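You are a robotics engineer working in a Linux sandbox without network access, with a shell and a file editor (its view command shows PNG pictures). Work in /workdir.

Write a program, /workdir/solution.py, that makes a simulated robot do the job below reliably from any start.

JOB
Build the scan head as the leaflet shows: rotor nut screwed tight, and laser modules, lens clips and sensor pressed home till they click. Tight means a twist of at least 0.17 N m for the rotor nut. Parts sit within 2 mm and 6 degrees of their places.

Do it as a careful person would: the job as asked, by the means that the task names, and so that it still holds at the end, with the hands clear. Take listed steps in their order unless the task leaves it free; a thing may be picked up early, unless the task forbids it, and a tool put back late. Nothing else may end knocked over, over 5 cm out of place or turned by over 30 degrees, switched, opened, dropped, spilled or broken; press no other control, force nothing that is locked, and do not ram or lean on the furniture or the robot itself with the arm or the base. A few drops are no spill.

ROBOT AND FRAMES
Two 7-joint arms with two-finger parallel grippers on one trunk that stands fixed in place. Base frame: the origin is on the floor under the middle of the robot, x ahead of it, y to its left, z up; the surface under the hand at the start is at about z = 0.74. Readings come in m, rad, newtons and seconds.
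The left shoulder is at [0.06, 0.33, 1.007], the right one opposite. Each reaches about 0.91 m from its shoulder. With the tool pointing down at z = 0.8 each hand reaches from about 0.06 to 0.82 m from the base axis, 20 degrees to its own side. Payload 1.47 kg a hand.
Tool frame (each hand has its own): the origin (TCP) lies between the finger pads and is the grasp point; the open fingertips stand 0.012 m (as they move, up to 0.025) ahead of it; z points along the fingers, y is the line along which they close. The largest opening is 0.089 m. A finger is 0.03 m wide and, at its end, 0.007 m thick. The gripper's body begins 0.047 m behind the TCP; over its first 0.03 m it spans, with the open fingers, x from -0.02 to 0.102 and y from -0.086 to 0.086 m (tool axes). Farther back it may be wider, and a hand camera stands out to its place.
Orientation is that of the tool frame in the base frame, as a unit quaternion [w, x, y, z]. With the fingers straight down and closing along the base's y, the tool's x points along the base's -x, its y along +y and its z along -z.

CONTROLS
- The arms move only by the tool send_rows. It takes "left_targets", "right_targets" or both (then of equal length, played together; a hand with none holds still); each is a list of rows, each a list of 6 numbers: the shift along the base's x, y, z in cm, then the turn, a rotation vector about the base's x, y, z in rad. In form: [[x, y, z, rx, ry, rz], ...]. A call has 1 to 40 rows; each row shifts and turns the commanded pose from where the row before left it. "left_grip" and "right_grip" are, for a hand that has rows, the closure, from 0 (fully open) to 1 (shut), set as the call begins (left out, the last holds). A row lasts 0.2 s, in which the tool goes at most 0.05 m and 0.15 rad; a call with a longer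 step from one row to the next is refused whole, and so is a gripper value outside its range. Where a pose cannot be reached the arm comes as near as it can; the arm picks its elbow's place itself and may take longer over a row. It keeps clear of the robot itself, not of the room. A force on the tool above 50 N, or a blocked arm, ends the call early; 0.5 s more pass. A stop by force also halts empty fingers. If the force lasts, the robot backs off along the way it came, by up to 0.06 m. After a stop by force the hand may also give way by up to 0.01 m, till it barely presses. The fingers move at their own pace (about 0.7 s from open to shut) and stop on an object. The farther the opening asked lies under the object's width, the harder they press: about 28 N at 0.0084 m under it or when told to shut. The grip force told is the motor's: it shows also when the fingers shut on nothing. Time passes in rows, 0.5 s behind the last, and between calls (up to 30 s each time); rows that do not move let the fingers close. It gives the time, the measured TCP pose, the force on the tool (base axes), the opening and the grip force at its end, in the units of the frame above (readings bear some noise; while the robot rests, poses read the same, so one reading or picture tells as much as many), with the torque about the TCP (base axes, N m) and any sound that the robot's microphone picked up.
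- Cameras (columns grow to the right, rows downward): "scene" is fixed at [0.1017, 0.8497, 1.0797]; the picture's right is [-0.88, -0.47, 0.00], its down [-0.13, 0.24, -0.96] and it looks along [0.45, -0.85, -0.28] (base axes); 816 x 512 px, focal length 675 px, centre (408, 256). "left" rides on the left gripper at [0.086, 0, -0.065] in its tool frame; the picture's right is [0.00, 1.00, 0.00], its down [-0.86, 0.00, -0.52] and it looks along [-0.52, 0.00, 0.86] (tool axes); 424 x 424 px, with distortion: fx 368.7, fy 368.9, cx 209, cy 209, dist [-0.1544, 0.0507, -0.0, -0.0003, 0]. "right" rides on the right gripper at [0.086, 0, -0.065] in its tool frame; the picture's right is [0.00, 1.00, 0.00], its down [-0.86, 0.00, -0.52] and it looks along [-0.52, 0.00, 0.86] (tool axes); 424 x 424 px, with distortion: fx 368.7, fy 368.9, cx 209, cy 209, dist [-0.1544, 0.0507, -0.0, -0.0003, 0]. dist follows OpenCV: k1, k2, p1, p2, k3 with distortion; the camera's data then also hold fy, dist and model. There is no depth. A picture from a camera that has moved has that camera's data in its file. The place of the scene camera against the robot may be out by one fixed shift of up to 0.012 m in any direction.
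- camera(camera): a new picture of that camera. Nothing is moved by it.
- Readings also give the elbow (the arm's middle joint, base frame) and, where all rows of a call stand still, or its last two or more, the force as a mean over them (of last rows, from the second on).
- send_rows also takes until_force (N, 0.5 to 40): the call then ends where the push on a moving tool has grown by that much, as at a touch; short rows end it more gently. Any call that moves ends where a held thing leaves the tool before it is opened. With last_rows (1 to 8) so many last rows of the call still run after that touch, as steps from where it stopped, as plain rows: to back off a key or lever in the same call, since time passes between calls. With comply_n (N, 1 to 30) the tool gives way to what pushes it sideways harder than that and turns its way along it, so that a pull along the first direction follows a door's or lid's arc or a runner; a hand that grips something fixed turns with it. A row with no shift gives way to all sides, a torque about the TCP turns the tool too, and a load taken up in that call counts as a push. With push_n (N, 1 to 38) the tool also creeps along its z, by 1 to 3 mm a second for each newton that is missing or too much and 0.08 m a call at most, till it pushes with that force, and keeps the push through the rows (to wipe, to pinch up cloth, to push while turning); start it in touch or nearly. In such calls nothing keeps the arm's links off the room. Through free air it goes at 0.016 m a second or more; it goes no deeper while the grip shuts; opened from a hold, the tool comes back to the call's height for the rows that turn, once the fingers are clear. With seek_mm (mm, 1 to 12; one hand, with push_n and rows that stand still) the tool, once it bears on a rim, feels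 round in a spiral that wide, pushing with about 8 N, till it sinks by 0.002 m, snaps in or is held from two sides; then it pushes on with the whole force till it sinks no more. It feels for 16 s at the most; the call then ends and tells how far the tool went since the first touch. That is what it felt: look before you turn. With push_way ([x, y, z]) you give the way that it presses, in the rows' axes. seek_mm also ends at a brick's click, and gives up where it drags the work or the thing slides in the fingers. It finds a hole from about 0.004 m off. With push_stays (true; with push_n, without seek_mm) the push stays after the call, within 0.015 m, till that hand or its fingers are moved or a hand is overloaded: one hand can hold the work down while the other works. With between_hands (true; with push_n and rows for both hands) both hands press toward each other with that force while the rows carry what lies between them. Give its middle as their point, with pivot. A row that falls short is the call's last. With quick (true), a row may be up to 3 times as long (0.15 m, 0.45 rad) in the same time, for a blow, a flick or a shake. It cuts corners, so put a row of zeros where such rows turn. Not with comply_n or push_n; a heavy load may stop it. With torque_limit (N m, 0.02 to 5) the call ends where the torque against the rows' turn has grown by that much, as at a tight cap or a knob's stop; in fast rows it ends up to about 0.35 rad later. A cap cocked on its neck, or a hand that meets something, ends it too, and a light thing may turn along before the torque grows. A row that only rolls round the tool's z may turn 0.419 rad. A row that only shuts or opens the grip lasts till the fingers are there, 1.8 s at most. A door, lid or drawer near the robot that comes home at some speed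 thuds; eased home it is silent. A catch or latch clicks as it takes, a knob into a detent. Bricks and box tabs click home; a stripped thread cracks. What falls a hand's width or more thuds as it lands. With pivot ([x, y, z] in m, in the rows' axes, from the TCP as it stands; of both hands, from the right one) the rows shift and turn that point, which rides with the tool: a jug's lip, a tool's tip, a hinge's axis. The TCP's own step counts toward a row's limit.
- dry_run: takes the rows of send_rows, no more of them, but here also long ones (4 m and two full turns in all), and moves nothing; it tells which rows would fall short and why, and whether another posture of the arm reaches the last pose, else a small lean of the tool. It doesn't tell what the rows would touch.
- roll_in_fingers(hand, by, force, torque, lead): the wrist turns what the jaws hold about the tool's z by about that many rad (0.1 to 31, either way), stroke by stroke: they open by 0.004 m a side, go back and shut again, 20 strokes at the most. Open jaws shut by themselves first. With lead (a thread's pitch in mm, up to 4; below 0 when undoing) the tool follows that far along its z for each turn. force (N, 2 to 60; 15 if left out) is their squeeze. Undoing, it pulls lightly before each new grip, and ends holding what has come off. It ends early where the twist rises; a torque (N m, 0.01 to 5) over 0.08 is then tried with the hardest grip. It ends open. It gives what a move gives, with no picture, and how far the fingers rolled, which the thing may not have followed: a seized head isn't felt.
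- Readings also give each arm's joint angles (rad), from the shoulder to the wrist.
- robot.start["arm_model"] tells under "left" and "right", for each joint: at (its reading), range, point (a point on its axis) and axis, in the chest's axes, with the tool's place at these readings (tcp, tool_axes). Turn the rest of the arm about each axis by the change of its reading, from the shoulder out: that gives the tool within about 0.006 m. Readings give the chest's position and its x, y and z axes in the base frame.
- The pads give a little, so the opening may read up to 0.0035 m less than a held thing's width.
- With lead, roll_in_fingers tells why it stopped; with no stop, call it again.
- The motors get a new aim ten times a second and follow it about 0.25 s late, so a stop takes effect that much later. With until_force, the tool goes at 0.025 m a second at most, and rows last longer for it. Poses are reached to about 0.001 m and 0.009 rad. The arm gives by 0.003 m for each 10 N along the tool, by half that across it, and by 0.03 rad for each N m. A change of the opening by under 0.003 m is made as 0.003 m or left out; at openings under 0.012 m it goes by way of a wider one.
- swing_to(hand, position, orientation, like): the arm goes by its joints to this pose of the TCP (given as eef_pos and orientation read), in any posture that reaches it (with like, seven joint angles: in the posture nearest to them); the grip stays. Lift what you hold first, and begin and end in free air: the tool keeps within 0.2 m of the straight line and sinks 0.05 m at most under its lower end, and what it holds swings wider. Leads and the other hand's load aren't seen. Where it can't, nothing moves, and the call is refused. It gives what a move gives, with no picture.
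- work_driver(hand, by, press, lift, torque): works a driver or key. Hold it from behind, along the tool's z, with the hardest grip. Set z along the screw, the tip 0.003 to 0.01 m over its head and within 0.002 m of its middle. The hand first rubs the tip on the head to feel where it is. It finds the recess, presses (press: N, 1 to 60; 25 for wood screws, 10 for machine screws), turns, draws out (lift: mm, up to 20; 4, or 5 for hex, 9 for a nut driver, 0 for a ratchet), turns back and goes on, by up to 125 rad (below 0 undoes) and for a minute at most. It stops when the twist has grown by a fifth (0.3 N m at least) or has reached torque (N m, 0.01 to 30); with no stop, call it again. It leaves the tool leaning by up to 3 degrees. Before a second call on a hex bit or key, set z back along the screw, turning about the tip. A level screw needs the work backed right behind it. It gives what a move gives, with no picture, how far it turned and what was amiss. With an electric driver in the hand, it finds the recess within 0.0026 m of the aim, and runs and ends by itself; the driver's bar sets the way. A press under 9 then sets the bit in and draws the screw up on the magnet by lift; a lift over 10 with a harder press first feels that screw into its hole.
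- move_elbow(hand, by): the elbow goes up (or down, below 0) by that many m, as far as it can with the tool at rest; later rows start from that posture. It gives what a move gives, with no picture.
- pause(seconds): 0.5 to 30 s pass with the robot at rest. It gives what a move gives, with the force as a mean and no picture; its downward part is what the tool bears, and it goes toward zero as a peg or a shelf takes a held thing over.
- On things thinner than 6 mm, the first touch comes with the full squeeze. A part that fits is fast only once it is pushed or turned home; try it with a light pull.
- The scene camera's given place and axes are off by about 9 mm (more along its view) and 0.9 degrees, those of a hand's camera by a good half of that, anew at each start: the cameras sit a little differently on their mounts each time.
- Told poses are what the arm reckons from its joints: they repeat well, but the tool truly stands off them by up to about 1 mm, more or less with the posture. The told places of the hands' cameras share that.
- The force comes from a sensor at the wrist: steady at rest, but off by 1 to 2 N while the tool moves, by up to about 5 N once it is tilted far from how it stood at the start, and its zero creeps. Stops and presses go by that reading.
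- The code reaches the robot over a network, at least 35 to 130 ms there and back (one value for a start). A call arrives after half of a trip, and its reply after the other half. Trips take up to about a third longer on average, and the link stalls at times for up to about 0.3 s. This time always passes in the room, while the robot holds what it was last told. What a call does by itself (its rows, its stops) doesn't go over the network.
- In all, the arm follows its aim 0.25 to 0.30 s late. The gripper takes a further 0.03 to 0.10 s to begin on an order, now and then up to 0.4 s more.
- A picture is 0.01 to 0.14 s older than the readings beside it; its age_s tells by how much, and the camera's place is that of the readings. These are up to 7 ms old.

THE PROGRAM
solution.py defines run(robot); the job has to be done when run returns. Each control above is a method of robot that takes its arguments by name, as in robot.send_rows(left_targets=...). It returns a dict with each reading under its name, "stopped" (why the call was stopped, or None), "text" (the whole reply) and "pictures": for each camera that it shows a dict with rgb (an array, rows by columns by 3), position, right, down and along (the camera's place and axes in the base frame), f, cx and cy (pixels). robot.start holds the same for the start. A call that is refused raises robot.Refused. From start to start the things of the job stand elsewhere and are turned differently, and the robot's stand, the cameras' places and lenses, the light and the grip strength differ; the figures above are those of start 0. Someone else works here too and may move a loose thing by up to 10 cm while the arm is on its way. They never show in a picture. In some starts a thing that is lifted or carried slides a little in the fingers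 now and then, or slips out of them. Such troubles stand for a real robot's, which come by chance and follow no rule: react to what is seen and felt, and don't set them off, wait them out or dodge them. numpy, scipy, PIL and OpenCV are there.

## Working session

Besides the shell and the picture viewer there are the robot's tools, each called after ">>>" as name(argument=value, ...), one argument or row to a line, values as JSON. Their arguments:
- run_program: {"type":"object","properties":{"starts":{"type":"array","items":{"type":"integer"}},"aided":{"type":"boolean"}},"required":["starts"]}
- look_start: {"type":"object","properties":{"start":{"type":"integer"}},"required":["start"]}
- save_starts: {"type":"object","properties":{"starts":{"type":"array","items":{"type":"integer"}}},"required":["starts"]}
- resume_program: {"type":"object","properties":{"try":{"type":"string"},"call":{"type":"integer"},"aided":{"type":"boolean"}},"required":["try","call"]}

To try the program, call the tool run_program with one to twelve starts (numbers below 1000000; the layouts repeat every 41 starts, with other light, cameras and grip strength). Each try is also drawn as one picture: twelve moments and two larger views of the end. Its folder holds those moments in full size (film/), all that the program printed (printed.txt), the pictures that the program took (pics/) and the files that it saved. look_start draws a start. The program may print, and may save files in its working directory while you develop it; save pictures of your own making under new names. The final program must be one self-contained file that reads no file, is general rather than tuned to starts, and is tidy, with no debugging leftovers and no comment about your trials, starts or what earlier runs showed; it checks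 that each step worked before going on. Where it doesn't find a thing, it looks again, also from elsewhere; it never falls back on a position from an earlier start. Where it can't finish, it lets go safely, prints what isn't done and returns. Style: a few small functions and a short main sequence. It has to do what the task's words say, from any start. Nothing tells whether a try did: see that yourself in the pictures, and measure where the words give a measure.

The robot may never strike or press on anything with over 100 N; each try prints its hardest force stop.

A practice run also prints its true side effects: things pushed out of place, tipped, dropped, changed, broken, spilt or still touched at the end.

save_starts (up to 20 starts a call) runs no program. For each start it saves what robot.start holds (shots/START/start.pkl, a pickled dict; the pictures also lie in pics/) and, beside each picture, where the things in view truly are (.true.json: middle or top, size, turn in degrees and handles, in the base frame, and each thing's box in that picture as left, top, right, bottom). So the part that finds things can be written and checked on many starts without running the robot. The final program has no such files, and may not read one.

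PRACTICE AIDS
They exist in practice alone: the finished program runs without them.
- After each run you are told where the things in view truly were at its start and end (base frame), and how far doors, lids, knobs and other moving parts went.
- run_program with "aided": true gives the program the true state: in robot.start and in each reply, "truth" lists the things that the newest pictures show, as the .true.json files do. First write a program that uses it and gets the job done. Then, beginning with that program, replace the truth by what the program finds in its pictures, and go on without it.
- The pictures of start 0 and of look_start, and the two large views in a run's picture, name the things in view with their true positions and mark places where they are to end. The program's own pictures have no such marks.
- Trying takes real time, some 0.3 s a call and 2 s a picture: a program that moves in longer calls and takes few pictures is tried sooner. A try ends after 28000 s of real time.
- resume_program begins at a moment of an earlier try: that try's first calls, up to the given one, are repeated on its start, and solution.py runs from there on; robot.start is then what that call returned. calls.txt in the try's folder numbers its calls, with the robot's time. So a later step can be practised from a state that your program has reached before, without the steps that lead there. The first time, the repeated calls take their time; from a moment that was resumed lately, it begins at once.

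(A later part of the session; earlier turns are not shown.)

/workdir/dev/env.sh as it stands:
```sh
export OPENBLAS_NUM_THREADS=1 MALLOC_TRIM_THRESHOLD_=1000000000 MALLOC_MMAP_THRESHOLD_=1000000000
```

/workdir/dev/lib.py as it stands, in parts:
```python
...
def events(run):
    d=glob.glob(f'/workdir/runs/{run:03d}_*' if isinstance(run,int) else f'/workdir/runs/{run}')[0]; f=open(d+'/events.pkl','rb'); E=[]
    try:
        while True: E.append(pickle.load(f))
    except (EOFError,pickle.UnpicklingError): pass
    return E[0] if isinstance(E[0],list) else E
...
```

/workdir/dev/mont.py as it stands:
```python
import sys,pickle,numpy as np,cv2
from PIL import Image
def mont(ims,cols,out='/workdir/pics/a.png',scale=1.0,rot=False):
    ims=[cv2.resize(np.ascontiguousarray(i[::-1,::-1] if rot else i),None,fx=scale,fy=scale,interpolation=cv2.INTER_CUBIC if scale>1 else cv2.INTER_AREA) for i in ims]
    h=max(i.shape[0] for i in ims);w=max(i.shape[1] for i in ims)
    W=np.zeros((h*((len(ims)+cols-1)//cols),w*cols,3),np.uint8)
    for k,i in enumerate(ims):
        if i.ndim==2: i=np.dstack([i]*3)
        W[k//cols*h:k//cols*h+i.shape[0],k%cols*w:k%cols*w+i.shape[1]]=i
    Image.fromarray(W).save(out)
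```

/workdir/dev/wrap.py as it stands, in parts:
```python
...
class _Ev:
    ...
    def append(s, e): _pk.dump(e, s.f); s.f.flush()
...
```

>>> run_program(
  starts=[9,10,11,12,13,14],
  aided=true,
)

```text
start 9: the program ran to its end; ended at 853 s after 438 calls; force stops 0; side effects: none; picture: runs/022_start9/film.png
truly, at the start (base frame, m): collimator lens middle [0.737, 0.098, 0.756], turned -169.0 degrees; beam mirror middle [0.618, 0.212, 0.757], turned 177.0 degrees; collimator lens middle [0.663, 0.133, 0.756], turned -127.0 degrees; beam mirror middle [0.543, 0.24, 0.757], turned 103.0 degrees; collimator lens middle [0.74, 0.163, 0.756], turned -119.0 degrees; beam mirror middle [0.387, 0.282, 0.757], turned -49.0 degrees; collimator lens middle [0.518, 0.194, 0.756], turned -36.0 degrees; beam mirror middle [0.441, 0.266, 0.757], turned 12.0 degrees; polygon mirror middle [0.608, -0.317, 0.746], turned -87.0 degrees; clamp ring middle [0.73, -0.379, 0.744], turned 50.0 degrees; long scan lens middle [0.491, -0.324, 0.753], turned -20.0 degrees; laser module middle [0.476, 0.133, 0.75], turned 121.0 degrees; laser module middle [0.726, -0.004, 0.75], turned -160.0 degrees; laser module middle [0.665, 0.282, 0.75], turned -114.0 degrees; laser module middle [0.379, 0.22, 0.75], turned -63.0 degrees; rotor nut middle [0.742, -0.262, 0.748], turned -115.0 degrees
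truly, at the end (base frame, m): collimator lens middle [0.541, 0.015, 0.77], turned 90.0 degrees; collimator lens middle [0.54, 0.065, 0.77], turned 90.0 degrees; beam mirror middle [0.595, 0.015, 0.771], turned -45.0 degrees; collimator lens middle [0.466, -0.112, 0.766], turned -23.0 degrees; beam mirror middle [0.387, 0.282, 0.757], turned -49.0 degrees; collimator lens middle [0.54, -0.035, 0.77], turned 90.0 degrees; beam mirror middle [0.595, -0.035, 0.771], turned -45.0 degrees; polygon mirror middle [0.571, -0.157, 0.767], turned -113.0 degrees; clamp ring middle [0.73, -0.379, 0.744], turned 50.0 degrees; long scan lens middle [0.511, -0.164, 0.774], turned 27.0 degrees; laser module middle [0.481, 0.065, 0.77], turned -90.0 degrees; laser module middle [0.516, -0.01, 0.767], turned -106.0 degrees; laser module middle [0.665, 0.282, 0.75], turned -114.0 degrees; laser module middle [0.379, 0.22, 0.75], turned -63.0 degrees; rotor nut middle [0.702, -0.144, 0.748], turned -176.0 degrees; lens clip middle [0.456, -0.408, 0.747], turned -138.0 degrees
seated [3, 3, 1, 0, 0, 0, 0, 0, 0] real 642

start 10: the program ran to its end; ended at 797 s after 406 calls; force stops 0; side effects: none; picture: runs/022_start10/film.png
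truly, at the start (base frame, m): collimator lens middle [0.412, -0.003, 0.756], turned -22.0 degrees; beam mirror middle [0.698, 0.058, 0.757], turned 51.0 degrees; collimator lens middle [0.73, 0.216, 0.756], turned -149.0 degrees; beam mirror middle [0.416, 0.211, 0.757], turned 54.0 degrees; collimator lens middle [0.548, 0.185, 0.756], turned 82.0 degrees; beam mirror middle [0.659, 0.271, 0.757], turned 146.0 degrees; collimator lens middle [0.386, 0.127, 0.756], turned 163.0 degrees; beam mirror middle [0.69, 0.187, 0.757], turned -68.0 degrees; polygon mirror middle [0.743, -0.262, 0.746], turned -75.0 degrees; clamp ring middle [0.388, -0.061, 0.744], turned 25.0 degrees; long scan lens middle [0.466, -0.242, 0.753], turned -162.0 degrees; laser module middle [0.478, 0.253, 0.75], turned -72.0 degrees; laser module middle [0.619, 0.213, 0.75], turned 37.0 degrees; laser module middle [0.559, 0.278, 0.75], turned 73.0 degrees; laser module middle [0.787, 0.282, 0.75], turned 33.0 degrees; rotor nut middle [0.691, -0.15, 0.748], turned 149.0 degrees
truly, at the end (base frame, m): collimator lens middle [0.54, 0.015, 0.77], turned 90.0 degrees; beam mirror middle [0.594, 0.065, 0.771], turned -45.0 degrees; collimator lens middle [0.54, 0.065, 0.77], turned 90.0 degrees; beam mirror middle [0.595, 0.015, 0.771], turned -45.0 degrees; collimator lens middle [0.548, 0.185, 0.756], turned 82.0 degrees; beam mirror middle [0.565, -0.005, 0.76], turned 140.0 degrees; collimator lens middle [0.54, 0.115, 0.77], turned -90.0 degrees; beam mirror middle [0.594, 0.115, 0.771], turned -45.0 degrees; polygon mirror middle [0.582, -0.107, 0.768], turned 124.0 degrees; clamp ring middle [0.388, -0.061, 0.744], turned 25.0 degrees; long scan lens middle [0.528, -0.12, 0.767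], turned 90.0 degrees; laser module middle [0.482, 0.115, 0.769], turned -90.0 degrees; laser module middle [0.413, 0.217, 0.761], turned -96.0 degrees; laser module middle [0.559, 0.278, 0.75], turned 73.0 degrees; laser module middle [0.787, 0.282, 0.75], turned 33.0 degrees; rotor nut middle [0.691, -0.15, 0.748], turned 149.0 degrees
seated [3, 3, 1, 0, 0, 0, 1, 0, 0] real 683

start 11: the program ran to its end; ended at 876 s after 427 calls; force stops 0; side effects: none; picture: runs/022_start11/film.png
truly, at the start (base frame, m): collimator lens middle [0.426, 0.097, 0.756], turned -151.0 degrees; beam mirror middle [0.434, 0.248, 0.757], turned -64.0 degrees; collimator lens middle [0.619, 0.139, 0.756], turned -140.0 degrees; beam mirror middle [0.346, 0.078, 0.757], turned -178.0 degrees; collimator lens middle [0.667, -0.031, 0.756], turned 65.0 degrees; beam mirror middle [0.576, 0.213, 0.757], turned 90.0 degrees; collimator lens middle [0.575, 0.075, 0.756], turned 66.0 degrees; beam mirror middle [0.433, 0.174, 0.757], turned 61.0 degrees; polygon mirror middle [0.67, -0.217, 0.746], turned -55.0 degrees; clamp ring middle [0.72, -0.359, 0.744], turned 77.0 degrees; long scan lens middle [0.373, -0.431, 0.753], turned 23.0 degrees; laser module middle [0.371, 0.133, 0.75], turned 112.0 degrees; laser module middle [0.528, 0.134, 0.75], turned -169.0 degrees; laser module middle [0.517, 0.213, 0.75], turned -136.0 degrees; laser module middle [0.372, 0.22, 0.75], turned -24.0 degrees; rotor nut middle [0.673, -0.358, 0.748], turned 34.0 degrees
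truly, at the end (base frame, m): collimator lens middle [0.49, -0.085, 0.77], turned 90.0 degrees; beam mirror middle [0.434, 0.248, 0.757], turned -64.0 degrees; collimator lens middle [0.492, -0.112, 0.777], turned 121.0 degrees; beam mirror middle [0.545, 0.016, 0.771], turned -45.0 degrees; collimator lens middle [0.49, -0.035, 0.77], turned -90.0 degrees; beam mirror middle [0.545, -0.085, 0.771], turned -45.0 degrees; collimator lens middle [0.49, 0.015, 0.77], turned -90.0 degrees; beam mirror middle [0.545, -0.035, 0.771], turned -45.0 degrees; polygon mirror middle [0.562, -0.225, 0.774], turned -135.0 degrees; clamp ring middle [0.645, -0.225, 0.744], turned 84.0 degrees; long scan lens middle [0.489, -0.226, 0.766], turned 177.0 degrees; laser module middle [0.371, 0.132, 0.75], turned 112.0 degrees; laser module middle [0.432, 0.015, 0.769], turned -90.0 degrees; laser module middle [0.44, 0.189, 0.75], turned -132.0 degrees; laser module middle [0.344, -0.02, 0.75], turned 166.0 degrees; rotor nut middle [0.719, -0.217, 0.752], turned -111.0 degrees
seated [3, 3, 1, 1, 0, 0, 0, 0, 0] real 753

start 12: the program ran to its end; ended at 678 s after 347 calls; force stops 0; side effects: scan sensor on the floor; picture: runs/022_start12/film.png
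truly, at the start (base frame, m): collimator lens middle [0.473, 0.256, 0.756], turned 59.0 degrees; beam mirror middle [0.34, 0.002, 0.757], turned -18.0 degrees; collimator lens middle [0.487, 0.183, 0.756], turned -7.0 degrees; beam mirror middle [0.688, 0.013, 0.757], turned 46.0 degrees; collimator lens middle [0.61, 0.226, 0.756], turned -49.0 degrees; beam mirror middle [0.54, 0.222, 0.757], turned -36.0 degrees; collimator lens middle [0.646, 0.144, 0.756], turned -43.0 degrees; beam mirror middle [0.655, 0.335, 0.757], turned -77.0 degrees; polygon mirror middle [0.605, -0.247, 0.746], turned -20.0 degrees; clamp ring middle [0.678, -0.066, 0.744], turned -170.0 degrees; long scan lens middle [0.342, -0.092, 0.753], turned -58.0 degrees; laser module middle [0.679, 0.219, 0.75], turned 165.0 degrees; laser module middle [0.403, 0.232, 0.75], turned -150.0 degrees; laser module middle [0.413, 0.321, 0.75], turned -65.0 degrees; laser module middle [0.518, 0.307, 0.75], turned 85.0 degrees; rotor nut middle [0.597, -0.355, 0.748], turned -60.0 degrees
truly, at the end (base frame, m): beam mirror middle [0.544, 0.015, 0.771], turned -45.0 degrees; beam mirror middle [0.544, 0.065, 0.771], turned -45.0 degrees; collimator lens middle [0.49, 0.015, 0.77], turned 89.0 degrees; beam mirror middle [0.545, 0.115, 0.771], turned -45.0 degrees; collimator lens middle [0.49, 0.065, 0.77], turned 90.0 degrees; beam mirror middle [0.576, -0.057, 0.764], turned -53.0 degrees; polygon mirror middle [0.6, -0.087, 0.76], turned 168.0 degrees; clamp ring middle [0.678, -0.066, 0.744], turned -170.0 degrees; long scan lens middle [0.457, -0.124, 0.779], turned -133.0 degrees; laser module middle [0.679, 0.219, 0.75], turned 165.0 degrees; laser module middle [0.431, 0.115, 0.769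], turned -90.0 degrees; laser module middle [0.413, 0.321, 0.75], turned -65.0 degrees; laser module middle [0.466, -0.048, 0.771], turned -107.0 degrees; lens clip middle [0.38, -0.249, 0.747], turned -140.0 degrees; beam sensor middle [0.049, -0.242, 0.009], turned 126.0 degrees; scan head plate middle [0.5, -0.02, 0.77], turned -90.0 degrees
seated [3, 3, 1, 0, 0, 0, 0, 0, 0] real 530

start 13: the program ran to its end; ended at 930 s after 460 calls; force stops 0; side effects: none; picture: runs/022_start13/film.png
truly, at the start (base frame, m): collimator lens middle [0.711, 0.188, 0.756], turned -87.0 degrees; beam mirror middle [0.61, 0.242, 0.757], turned 5.0 degrees; collimator lens middle [0.568, 0.262, 0.756], turned -101.0 degrees; beam mirror middle [0.412, 0.322, 0.757], turned 124.0 degrees; collimator lens middle [0.4, 0.175, 0.756], turned 116.0 degrees; beam mirror middle [0.475, 0.354, 0.757], turned -111.0 degrees; collimator lens middle [0.698, 0.074, 0.756], turned -62.0 degrees; beam mirror middle [0.407, 0.368, 0.757], turned 144.0 degrees; polygon mirror middle [0.411, -0.38, 0.746], turned -3.0 degrees; clamp ring middle [0.466, -0.266, 0.744], turned -108.0 degrees; long scan lens middle [0.733, -0.22, 0.753], turned 22.0 degrees; laser module middle [0.584, 0.371, 0.75], turned -148.0 degrees; laser module middle [0.714, 0.314, 0.75], turned 143.0 degrees; laser module middle [0.518, 0.255, 0.75], turned -67.0 degrees; laser module middle [0.651, 0.35, 0.75], turned -99.0 degrees; rotor nut middle [0.472, -0.202, 0.748], turned 35.0 degrees
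truly, at the end (base frame, m): collimator lens middle [0.54, 0.115, 0.77], turned 90.0 degrees; beam mirror middle [0.595, 0.165, 0.771], turned -45.0 degrees; collimator lens middle [0.492, 0.015, 0.77], turned 1.0 degrees; beam mirror middle [0.595, 0.115, 0.771], turned -45.0 degrees; collimator lens middle [0.54, 0.165, 0.77], turned -90.0 degrees; beam mirror middle [0.595, 0.064, 0.771], turned -45.0 degrees; collimator lens middle [0.54, 0.065, 0.77], turned 90.0 degrees; beam mirror middle [0.77, -0.045, 0.746], turned 87.0 degrees; polygon mirror middle [0.626, -0.026, 0.76], turned 35.0 degrees; long scan lens middle [0.566, -0.037, 0.767], turned 80.0 degrees; laser module middle [0.475, -0.046, 0.769], turned -56.0 degrees; laser module middle [0.482, 0.166, 0.77], turned -90.0 degrees; laser module middle [0.42, 0.135, 0.75], turned -89.0 degrees; laser module middle [0.482, 0.264, 0.755], turned -49.0 degrees; rotor nut middle [0.472, -0.202, 0.748], turned 35.0 degrees; lens clip middle [0.682, -0.393, 0.747], turned 59.0 degrees
seated [3, 3, 1, 0, 0, 0, 0, 0, 0] real 715

start 14: the program ran to its end; ended at 964 s after 392 calls; force stops 0; side effects: scan lens is still touched; picture: runs/022_start14/film.png
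truly, at the start (base frame, m): collimator lens middle [0.716, 0.126, 0.756], turned 160.0 degrees; beam mirror middle [0.795, 0.179, 0.757], turned 42.0 degrees; collimator lens middle [0.444, -0.032, 0.756], turned 132.0 degrees; beam mirror middle [0.65, 0.151, 0.757], turned -71.0 degrees; collimator lens middle [0.515, 0.236, 0.756], turned -24.0 degrees; beam mirror middle [0.545, 0.316, 0.757], turned 78.0 degrees; collimator lens middle [0.472, 0.126, 0.756], turned -155.0 degrees; beam mirror middle [0.6, 0.133, 0.757], turned -66.0 degrees; polygon mirror middle [0.696, -0.35, 0.746], turned 131.0 degrees; clamp ring middle [0.601, -0.291, 0.744], turned 132.0 degrees; long scan lens middle [0.751, -0.098, 0.753], turned -83.0 degrees; laser module middle [0.536, 0.177, 0.75], turned -126.0 degrees; laser module middle [0.604, 0.244, 0.75], turned -104.0 degrees; laser module middle [0.668, 0.265, 0.75], turned 57.0 degrees; laser module middle [0.739, 0.204, 0.75], turned 114.0 degrees; rotor nut middle [0.747, -0.27, 0.748], turned -159.0 degrees
truly, at the end (base frame, m): collimator lens middle [0.59, 0.065, 0.77], turned -90.0 degrees; collimator lens middle [0.589, -0.035, 0.77], turned -90.0 degrees; collimator lens middle [0.515, 0.236, 0.756], turned -24.0 degrees; beam mirror middle [0.545, 0.316, 0.757], turned 78.0 degrees; polygon mirror middle [0.66, -0.176, 0.774], turned 46.0 degrees; clamp ring middle [0.601, -0.291, 0.744], turned 132.0 degrees; long scan lens middle [0.576, -0.17, 0.767], turned 90.0 degrees; laser module middle [0.532, 0.065, 0.769], turned -90.0 degrees; laser module middle [0.604, 0.244, 0.75], turned -104.0 degrees; laser module middle [0.668, 0.265, 0.75], turned 57.0 degrees; laser module middle [0.739, 0.204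, 0.75], turned 114.0 degrees; lens clip middle [0.452, -0.241, 0.747], turned -111.0 degrees; lens clip middle [0.593, -0.337, 0.747], turned -104.0 degrees; beam sensor middle [0.797, -0.181, 0.749], turned 13.0 degrees; vacuum ejector middle [0.595, 0.395, 0.755], turned -90.0 degrees; silencer middle [0.665, 0.395, 0.751], turned -90.0 degrees
seated [3, 3, 1, 1, 0, 0, 1, 0, 0] real 975
```

```bash
cd /workdir/runs; for s in 9 10 11 12 13 14; do echo == $s; grep  "TROUBLE\|STOP the held\|skip\|Error\|LOSE" 022_start$s/log.txt | sed 's/^ *//; s/ t=.*STOP/ STOP/; s/\[.*//; s/stopped.*//' | cut -c1-70 | uniq -c | awk '{$1=($1>1?$1"x":""); printf "%s;", $0}' | cut -c1-900; echo; done; cd ../dev; . ./env.sh; cat > t17.py <<'E'
from lib import *
D=[]
for s in range(9,15):
    E=events(f'022_start{s}')
    for d in E:
        if d['call']=='drop':
            P=[e for e in E if e['call']=='camera' and d['n0']<e['n']<=d['n']]
            D.append(dict(d,start=s,pics=P))
pickle.dump(D,open('drops.pkl','wb'))
ims=[]
for i,d in enumerate(D):
    e=d['pics'][0]; im=cv2.resize(e['pic']['rgb'],(212,212),interpolation=cv2.INTER_AREA).copy()
    cv2.putText(im,f"{i} {d['kind'][:9]}",(3,205),0,.5,(255,255,255),1); ims.append(im)
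mont(ims,6); print(len(D))
E
python t17.py
```

```text
== 9
3x LOSE collimator lens; LOSE laser module; LOSE polygon mirror; LOSE long scan lens; LOSE sensor; LOSE rotor nut;

== 10
 TROUBLE pick there is no free way; TROUBLE pick a long scan lens doesn't lie as it seemed to; LOSE long scan lens; LOSE beam mirror; LOSE polygon mirror; LOSE lens clip; LOSE sensor; skip list index out of range;

== 11
 #219 send r 3 STOP the held thing left the tool; TROUBLE put_in a move was; LOSE polygon mirror; LOSE laser module; LOSE collimator lens; LOSE laser module; LOSE clamp ring; LOSE long scan lens; LOSE sensor; LOSE rotor nut;

== 12
 LOSE beam mirror; LOSE laser module; LOSE polygon mirror; LOSE long scan lens; LOSE sensor; TROUBLE pick a lens clip doesn't lie as it seemed to; skip a lens clip doesn't lie as it seemed to;

== 13
 TROUBLE set_down there is no free way; #181 swin r 0 STOP the held thing left the tool; TROUBLE set_down a move was; LOSE laser module; #218 swin l 0 STOP the held thing left the tool; TROUBLE set_down a move was; LOSE laser module; LOSE collimator lens; LOSE laser module; LOSE polygon mirror; LOSE long scan lens; LOSE sensor; LOSE beam mirror;

== 14
 TROUBLE set_down there is no free way; LOSE collimator lens; TROUBLE pick a laser module doesn't lie as it seemed to; LOSE laser module; skip there is no free way;4x TROUBLE set_down there is no free way; LOSE laser module; LOSE rotor nut; LOSE lens clip; LOSE sensor; LOSE lens clip;

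27
```

View /workdir/pics/a.png

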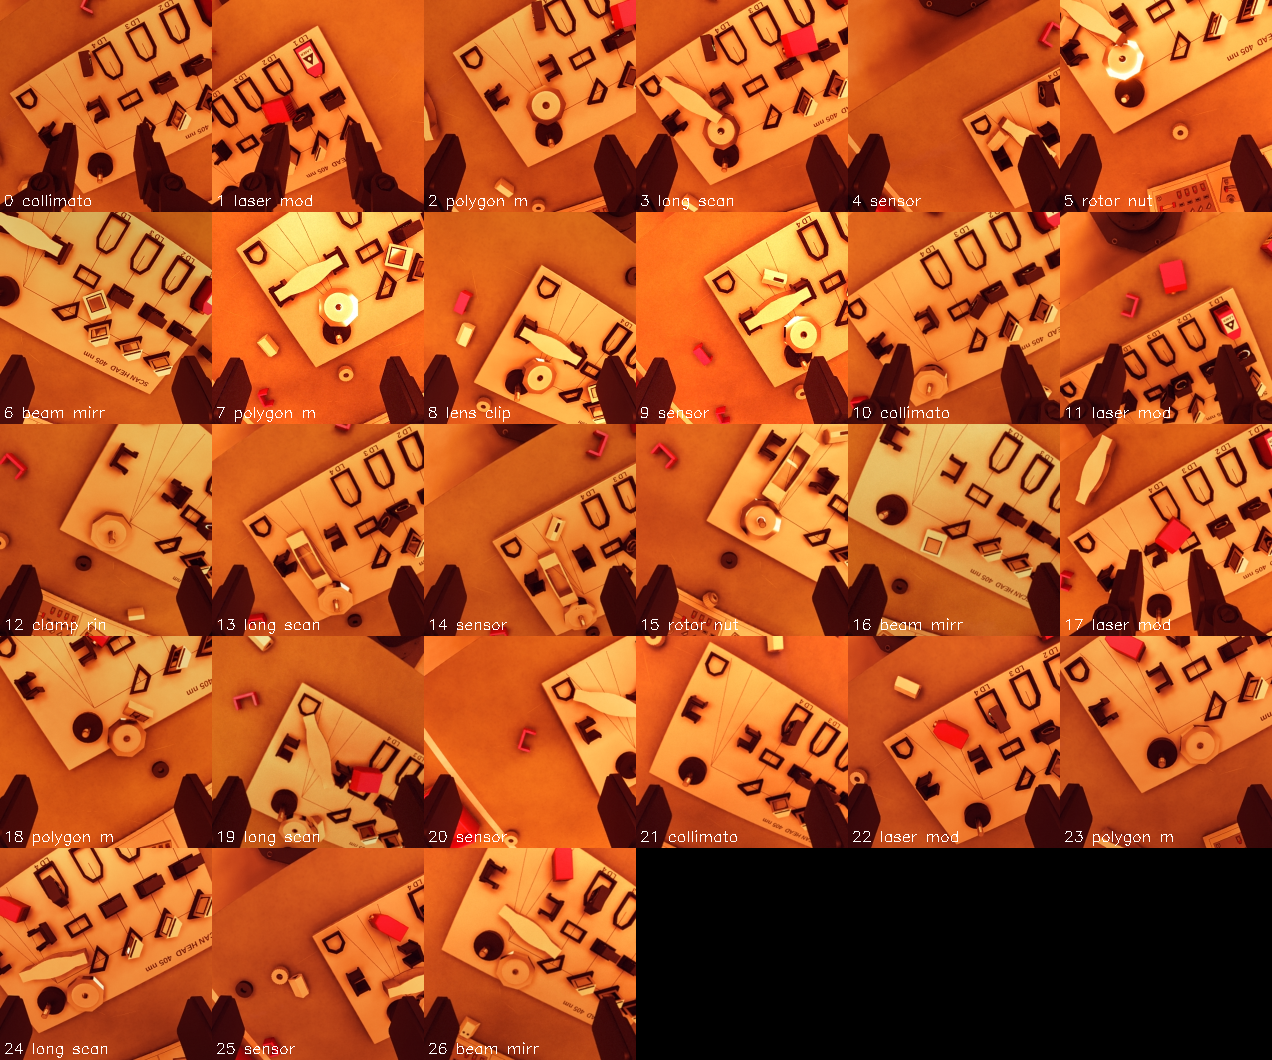

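```bash
cd /workdir/runs; for s in 10 12 13 14; do echo == $s; grep -B4 "TROUBLE.*\(no free\|seemed\)" 022_start$s/log.txt | grep "step (\|REFUSED\|fit\[pick\|TROUBLE\|STOP" | sed 's/^ *//; s/F=.*w=/w=/; s/fit\[pick\]//; s/it found no way there; nothing moved//; s/.orientation.*from/ from/' | cut -c1-200 | head -16; done; grep -n -B14 -A3 "skip there" 022_start14/log.txt | cut -c1-200
```

```text
== 10
#182 swing_to REFUSED  {'hand': 'right', 'position': [0.39, 0.218, 0.995], 'like': [1.34, 0.461, 0.0, 1.67, -1.267, 1.217, 2.039],  from [array([ 0.55,  0.13,  0.06,  1.87, -0.85,  1.28,  1.82])]
#183 swing_to REFUSED  {'hand': 'right', 'position': [0.39, 0.218, 0.855], 'like': [1.33, 0.695, 0.0, 1.684, -1.371, 1.147, 2.296],  from [array([ 0.55,  0.13,  0.06,  1.87, -0.85,  1.28,  1.82])]
#184 swing_to REFUSED  {'hand': 'right', 'position': [0.39, 0.218, 0.915], 'like': [1.334, 0.582, 0.0, 1.698, -1.327, 1.172, 2.191],  from [array([ 0.55,  0.13,  0.06,  1.87, -0.85,  1.28,  1.82])]
TROUBLE pick there is no free way
step ('right', 'lean', 0, 0, 'w', 0.0238, 'place', 0, 0.14, 'at [ 465.58 -242.77  752.23] up [ 0. -0.  1.] to [ 528.13 -120.25  753.78]')
 pic#257 share=0.03/142 moved=[ 0.5   0.39  0.01 -0.    0.01 -0.58] 
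TROUBLE pick a long scan lens doesn't lie as it seemed to
== 12
 pic#347 share=0.05/101 moved=[-0.07  0.14  0.   -0.01 -0.01 -0.11] 
TROUBLE pick a lens clip doesn't lie as it seemed to
== 13
#174 swing_to REFUSED  {'hand': 'right', 'position': [0.395, 0.227, 0.861], 'like': [1.299, 0.645, 0.0, 1.747, -1.481, 1.041, 2.296],  from [array([ 1.16,  0.6 ,  0.01,  1.73, -0.98,  0.79,  0.04])]
#176 swing_to REFUSED  {'hand': 'right', 'position': [0.395, 0.227, 0.881], 'like': [1.3, 0.605, 0.0, 1.755, -1.462, 1.045, 2.259],  from [array([ 1.15,  0.5 ,  0.04,  1.72, -0.91,  0.87, -0.06])]
#178 swing_to REFUSED  {'hand': 'right', 'position': [0.395, 0.227, 0.941], 'like': [1.303, 0.497, 0.0, 1.759, -1.401, 1.061, 2.14],  from [array([ 1.13,  0.42,  0.07,  1.68, -0.84,  0.96, -0.17])]
TROUBLE set_down there is no free way
== 14
#84 swing_to REFUSED  {'hand': 'left', 'position': [0.737, 0.192, 0.822], 'like': [0.208, 0.708, 0.0, 1.568, -0.082, 0.547, 0.003],  from [array([ 0.18,  0.94, -0.05,  1.17,  0.46,  0.74,  2.15])]
#86 swing_to REFUSED  {'hand': 'left', 'position': [0.736, 0.188, 0.862], 'like': [0.213, 0.641, 0.0, 1.557, -0.049, 0.619, -0.024],  from [array([ 0.18,  0.88, -0.07,  1.15,  0.45,  0.81,  2.18])]
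#88 swing_to REFUSED  {'hand': 'left', 'position': [0.735, 0.183, 0.924], 'like': [0.217, 0.564, 0.0, 1.501, -0.018, 0.746, -0.048],  from [array([ 0.18,  0.82, -0.08,  1.09,  0.42,  0.94,  2.23])]
TROUBLE set_down there is no free way
 pic#190 share=0.00/116 moved=[ 0.78  1.73  0.09  0.   -0.02  8.6 ] 
TROUBLE pick a laser module doesn't lie as it seemed to
TROUBLE set_down there is no free way
TROUBLE set_down there is no free way
TROUBLE set_down there is no free way
TROUBLE set_down there is no free way
1297-  fit[weighed] pic#383 share=0.41/35 moved=[ 1.43 -1.33 -0.03  0.    0.   -0.05] 
1298-  fit[weighed] pic#383 share=0.55/35 moved=[-1.45 -4.23  0.09  0.03  0.01 17.91] 
1299-  fit[weighed] pic#383 share=0.50/46 moved=[ 0.32  0.63 -0.   -0.02 -0.01 -2.27] 
1300-  fit[weighed] pic#383 share=0.47/80 moved=[-0.57  0.12  0.   -0.01 -0.   -3.12] 
1301-  fit[weighed] pic#383 share=0.46/80 moved=[ 0.    0.66  0.   -0.01 -0.   -3.32] 
1302-  fit[weighed] pic#383 share=0.45/80 moved=[-0.25 -0.72  0.    0.01  0.01 -3.44] 
1303-  fit[weighed] pic#383 share=0.00/40 moved=[0. 0. 0. 0. 0. 0.] 
1304-  fit[weighed] pic#383 share=0.77/36 moved=[1.17 0.08 0.01 0.03 0.01 1.87] 
1305-  fit[weighed] pic#383 share=0.33/49 moved=[-0.51 -0.07  0.01  0.04 -0.    6.24] truth-prior=[ 22.34 -10.     3.9 ] tilt=0 yaw=78.0
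1306- > pick ['left', 'collimator lens'] n=383 real=927 cpu=372
1307-  #384 send l 1 {'left_grip': 0.73} t=950 p=[523.  246.9 853.8] F=[-0.1  0.1 -0.2] M=[ 0.   -0.02  0.01] w=24.0  
1308-  fit[pick] pic#386 share=1.00/80 moved=[-1.09 -0.57  0.01  0.03 -0.    0.72] truth-prior=[-0.71 -1.52 -0.09] tilt=0 yaw=-24.0
1309-  #387 send l 2 {'until_force': 5} t=955 p=[514.2 237.2 778.9] F=[ 0.   0.2 -0.3] M=[-0.01 -0.01  0.01] w=24.0  
1310-  #388 send l 1 {'left_grip': 1.0} t=956 p=[514.7 236.4 778.9] F=[-0.3  0.1 -0.3] M=[ 0.   -0.04  0.01] w=12.0  
1311: skip there is no free way
1312- #389 send l 1 {'left_grip': 1.0} t=958 p=[514.7 236.4 778.9] F=[-0.1  0.1 -0.3] M=[ 0.   -0.02  0.01] w=12.0  
1313- > set_down ['left'] n=389 real=935 cpu=373
1314-  TROUBLE set_down there is no free way
```

```bash
cd /workdir; ls; ls dev dev/src; wc -l dev/src/*
```

```text
__pycache__
dev
pics
runs
shots
solution.py
start0
dev:
bench0.pkl
bench1.pkl
bench10.pkl
bench11.pkl
bench2.pkl
bench3.pkl
bench4.pkl
bench5.pkl
bench6.pkl
bench7.pkl
bench8.pkl
bench9.pkl
build.sh
cal.pkl
drops.pkl
ed.py
env.sh
exp1.py
explib.py
fitfing.py
fitparts.py
fitplate.py
geo.py
layouts.pkl
layouts.py
lib.py
mont.py
plate.pkl
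refine.py
show.py
src
t1.py
t10.py
t11.py
t12.py
t13.py
t14.py
t15.py
t16.py
t17.py
t2.py
t3.py
t4.py
t5.py
t6.py
t7.py
t8.py
t9.py
v0.py
wrap.py
x1.py
x2.py

dev/src:
a_base.py
b_shapes.py
c_sight.py
d_arm.py
e_find.py
f_world.py
g_plan.py
h_travel.py
i_acts.py
z_main.py
   85 dev/src/a_base.py
  209 dev/src/b_shapes.py
  181 dev/src/c_sight.py
  104 dev/src/d_arm.py
  124 dev/src/e_find.py
   83 dev/src/f_world.py
  167 dev/src/g_plan.py
  162 dev/src/h_travel.py
  128 dev/src/i_acts.py
   43 dev/src/z_main.py
 1286 total
```

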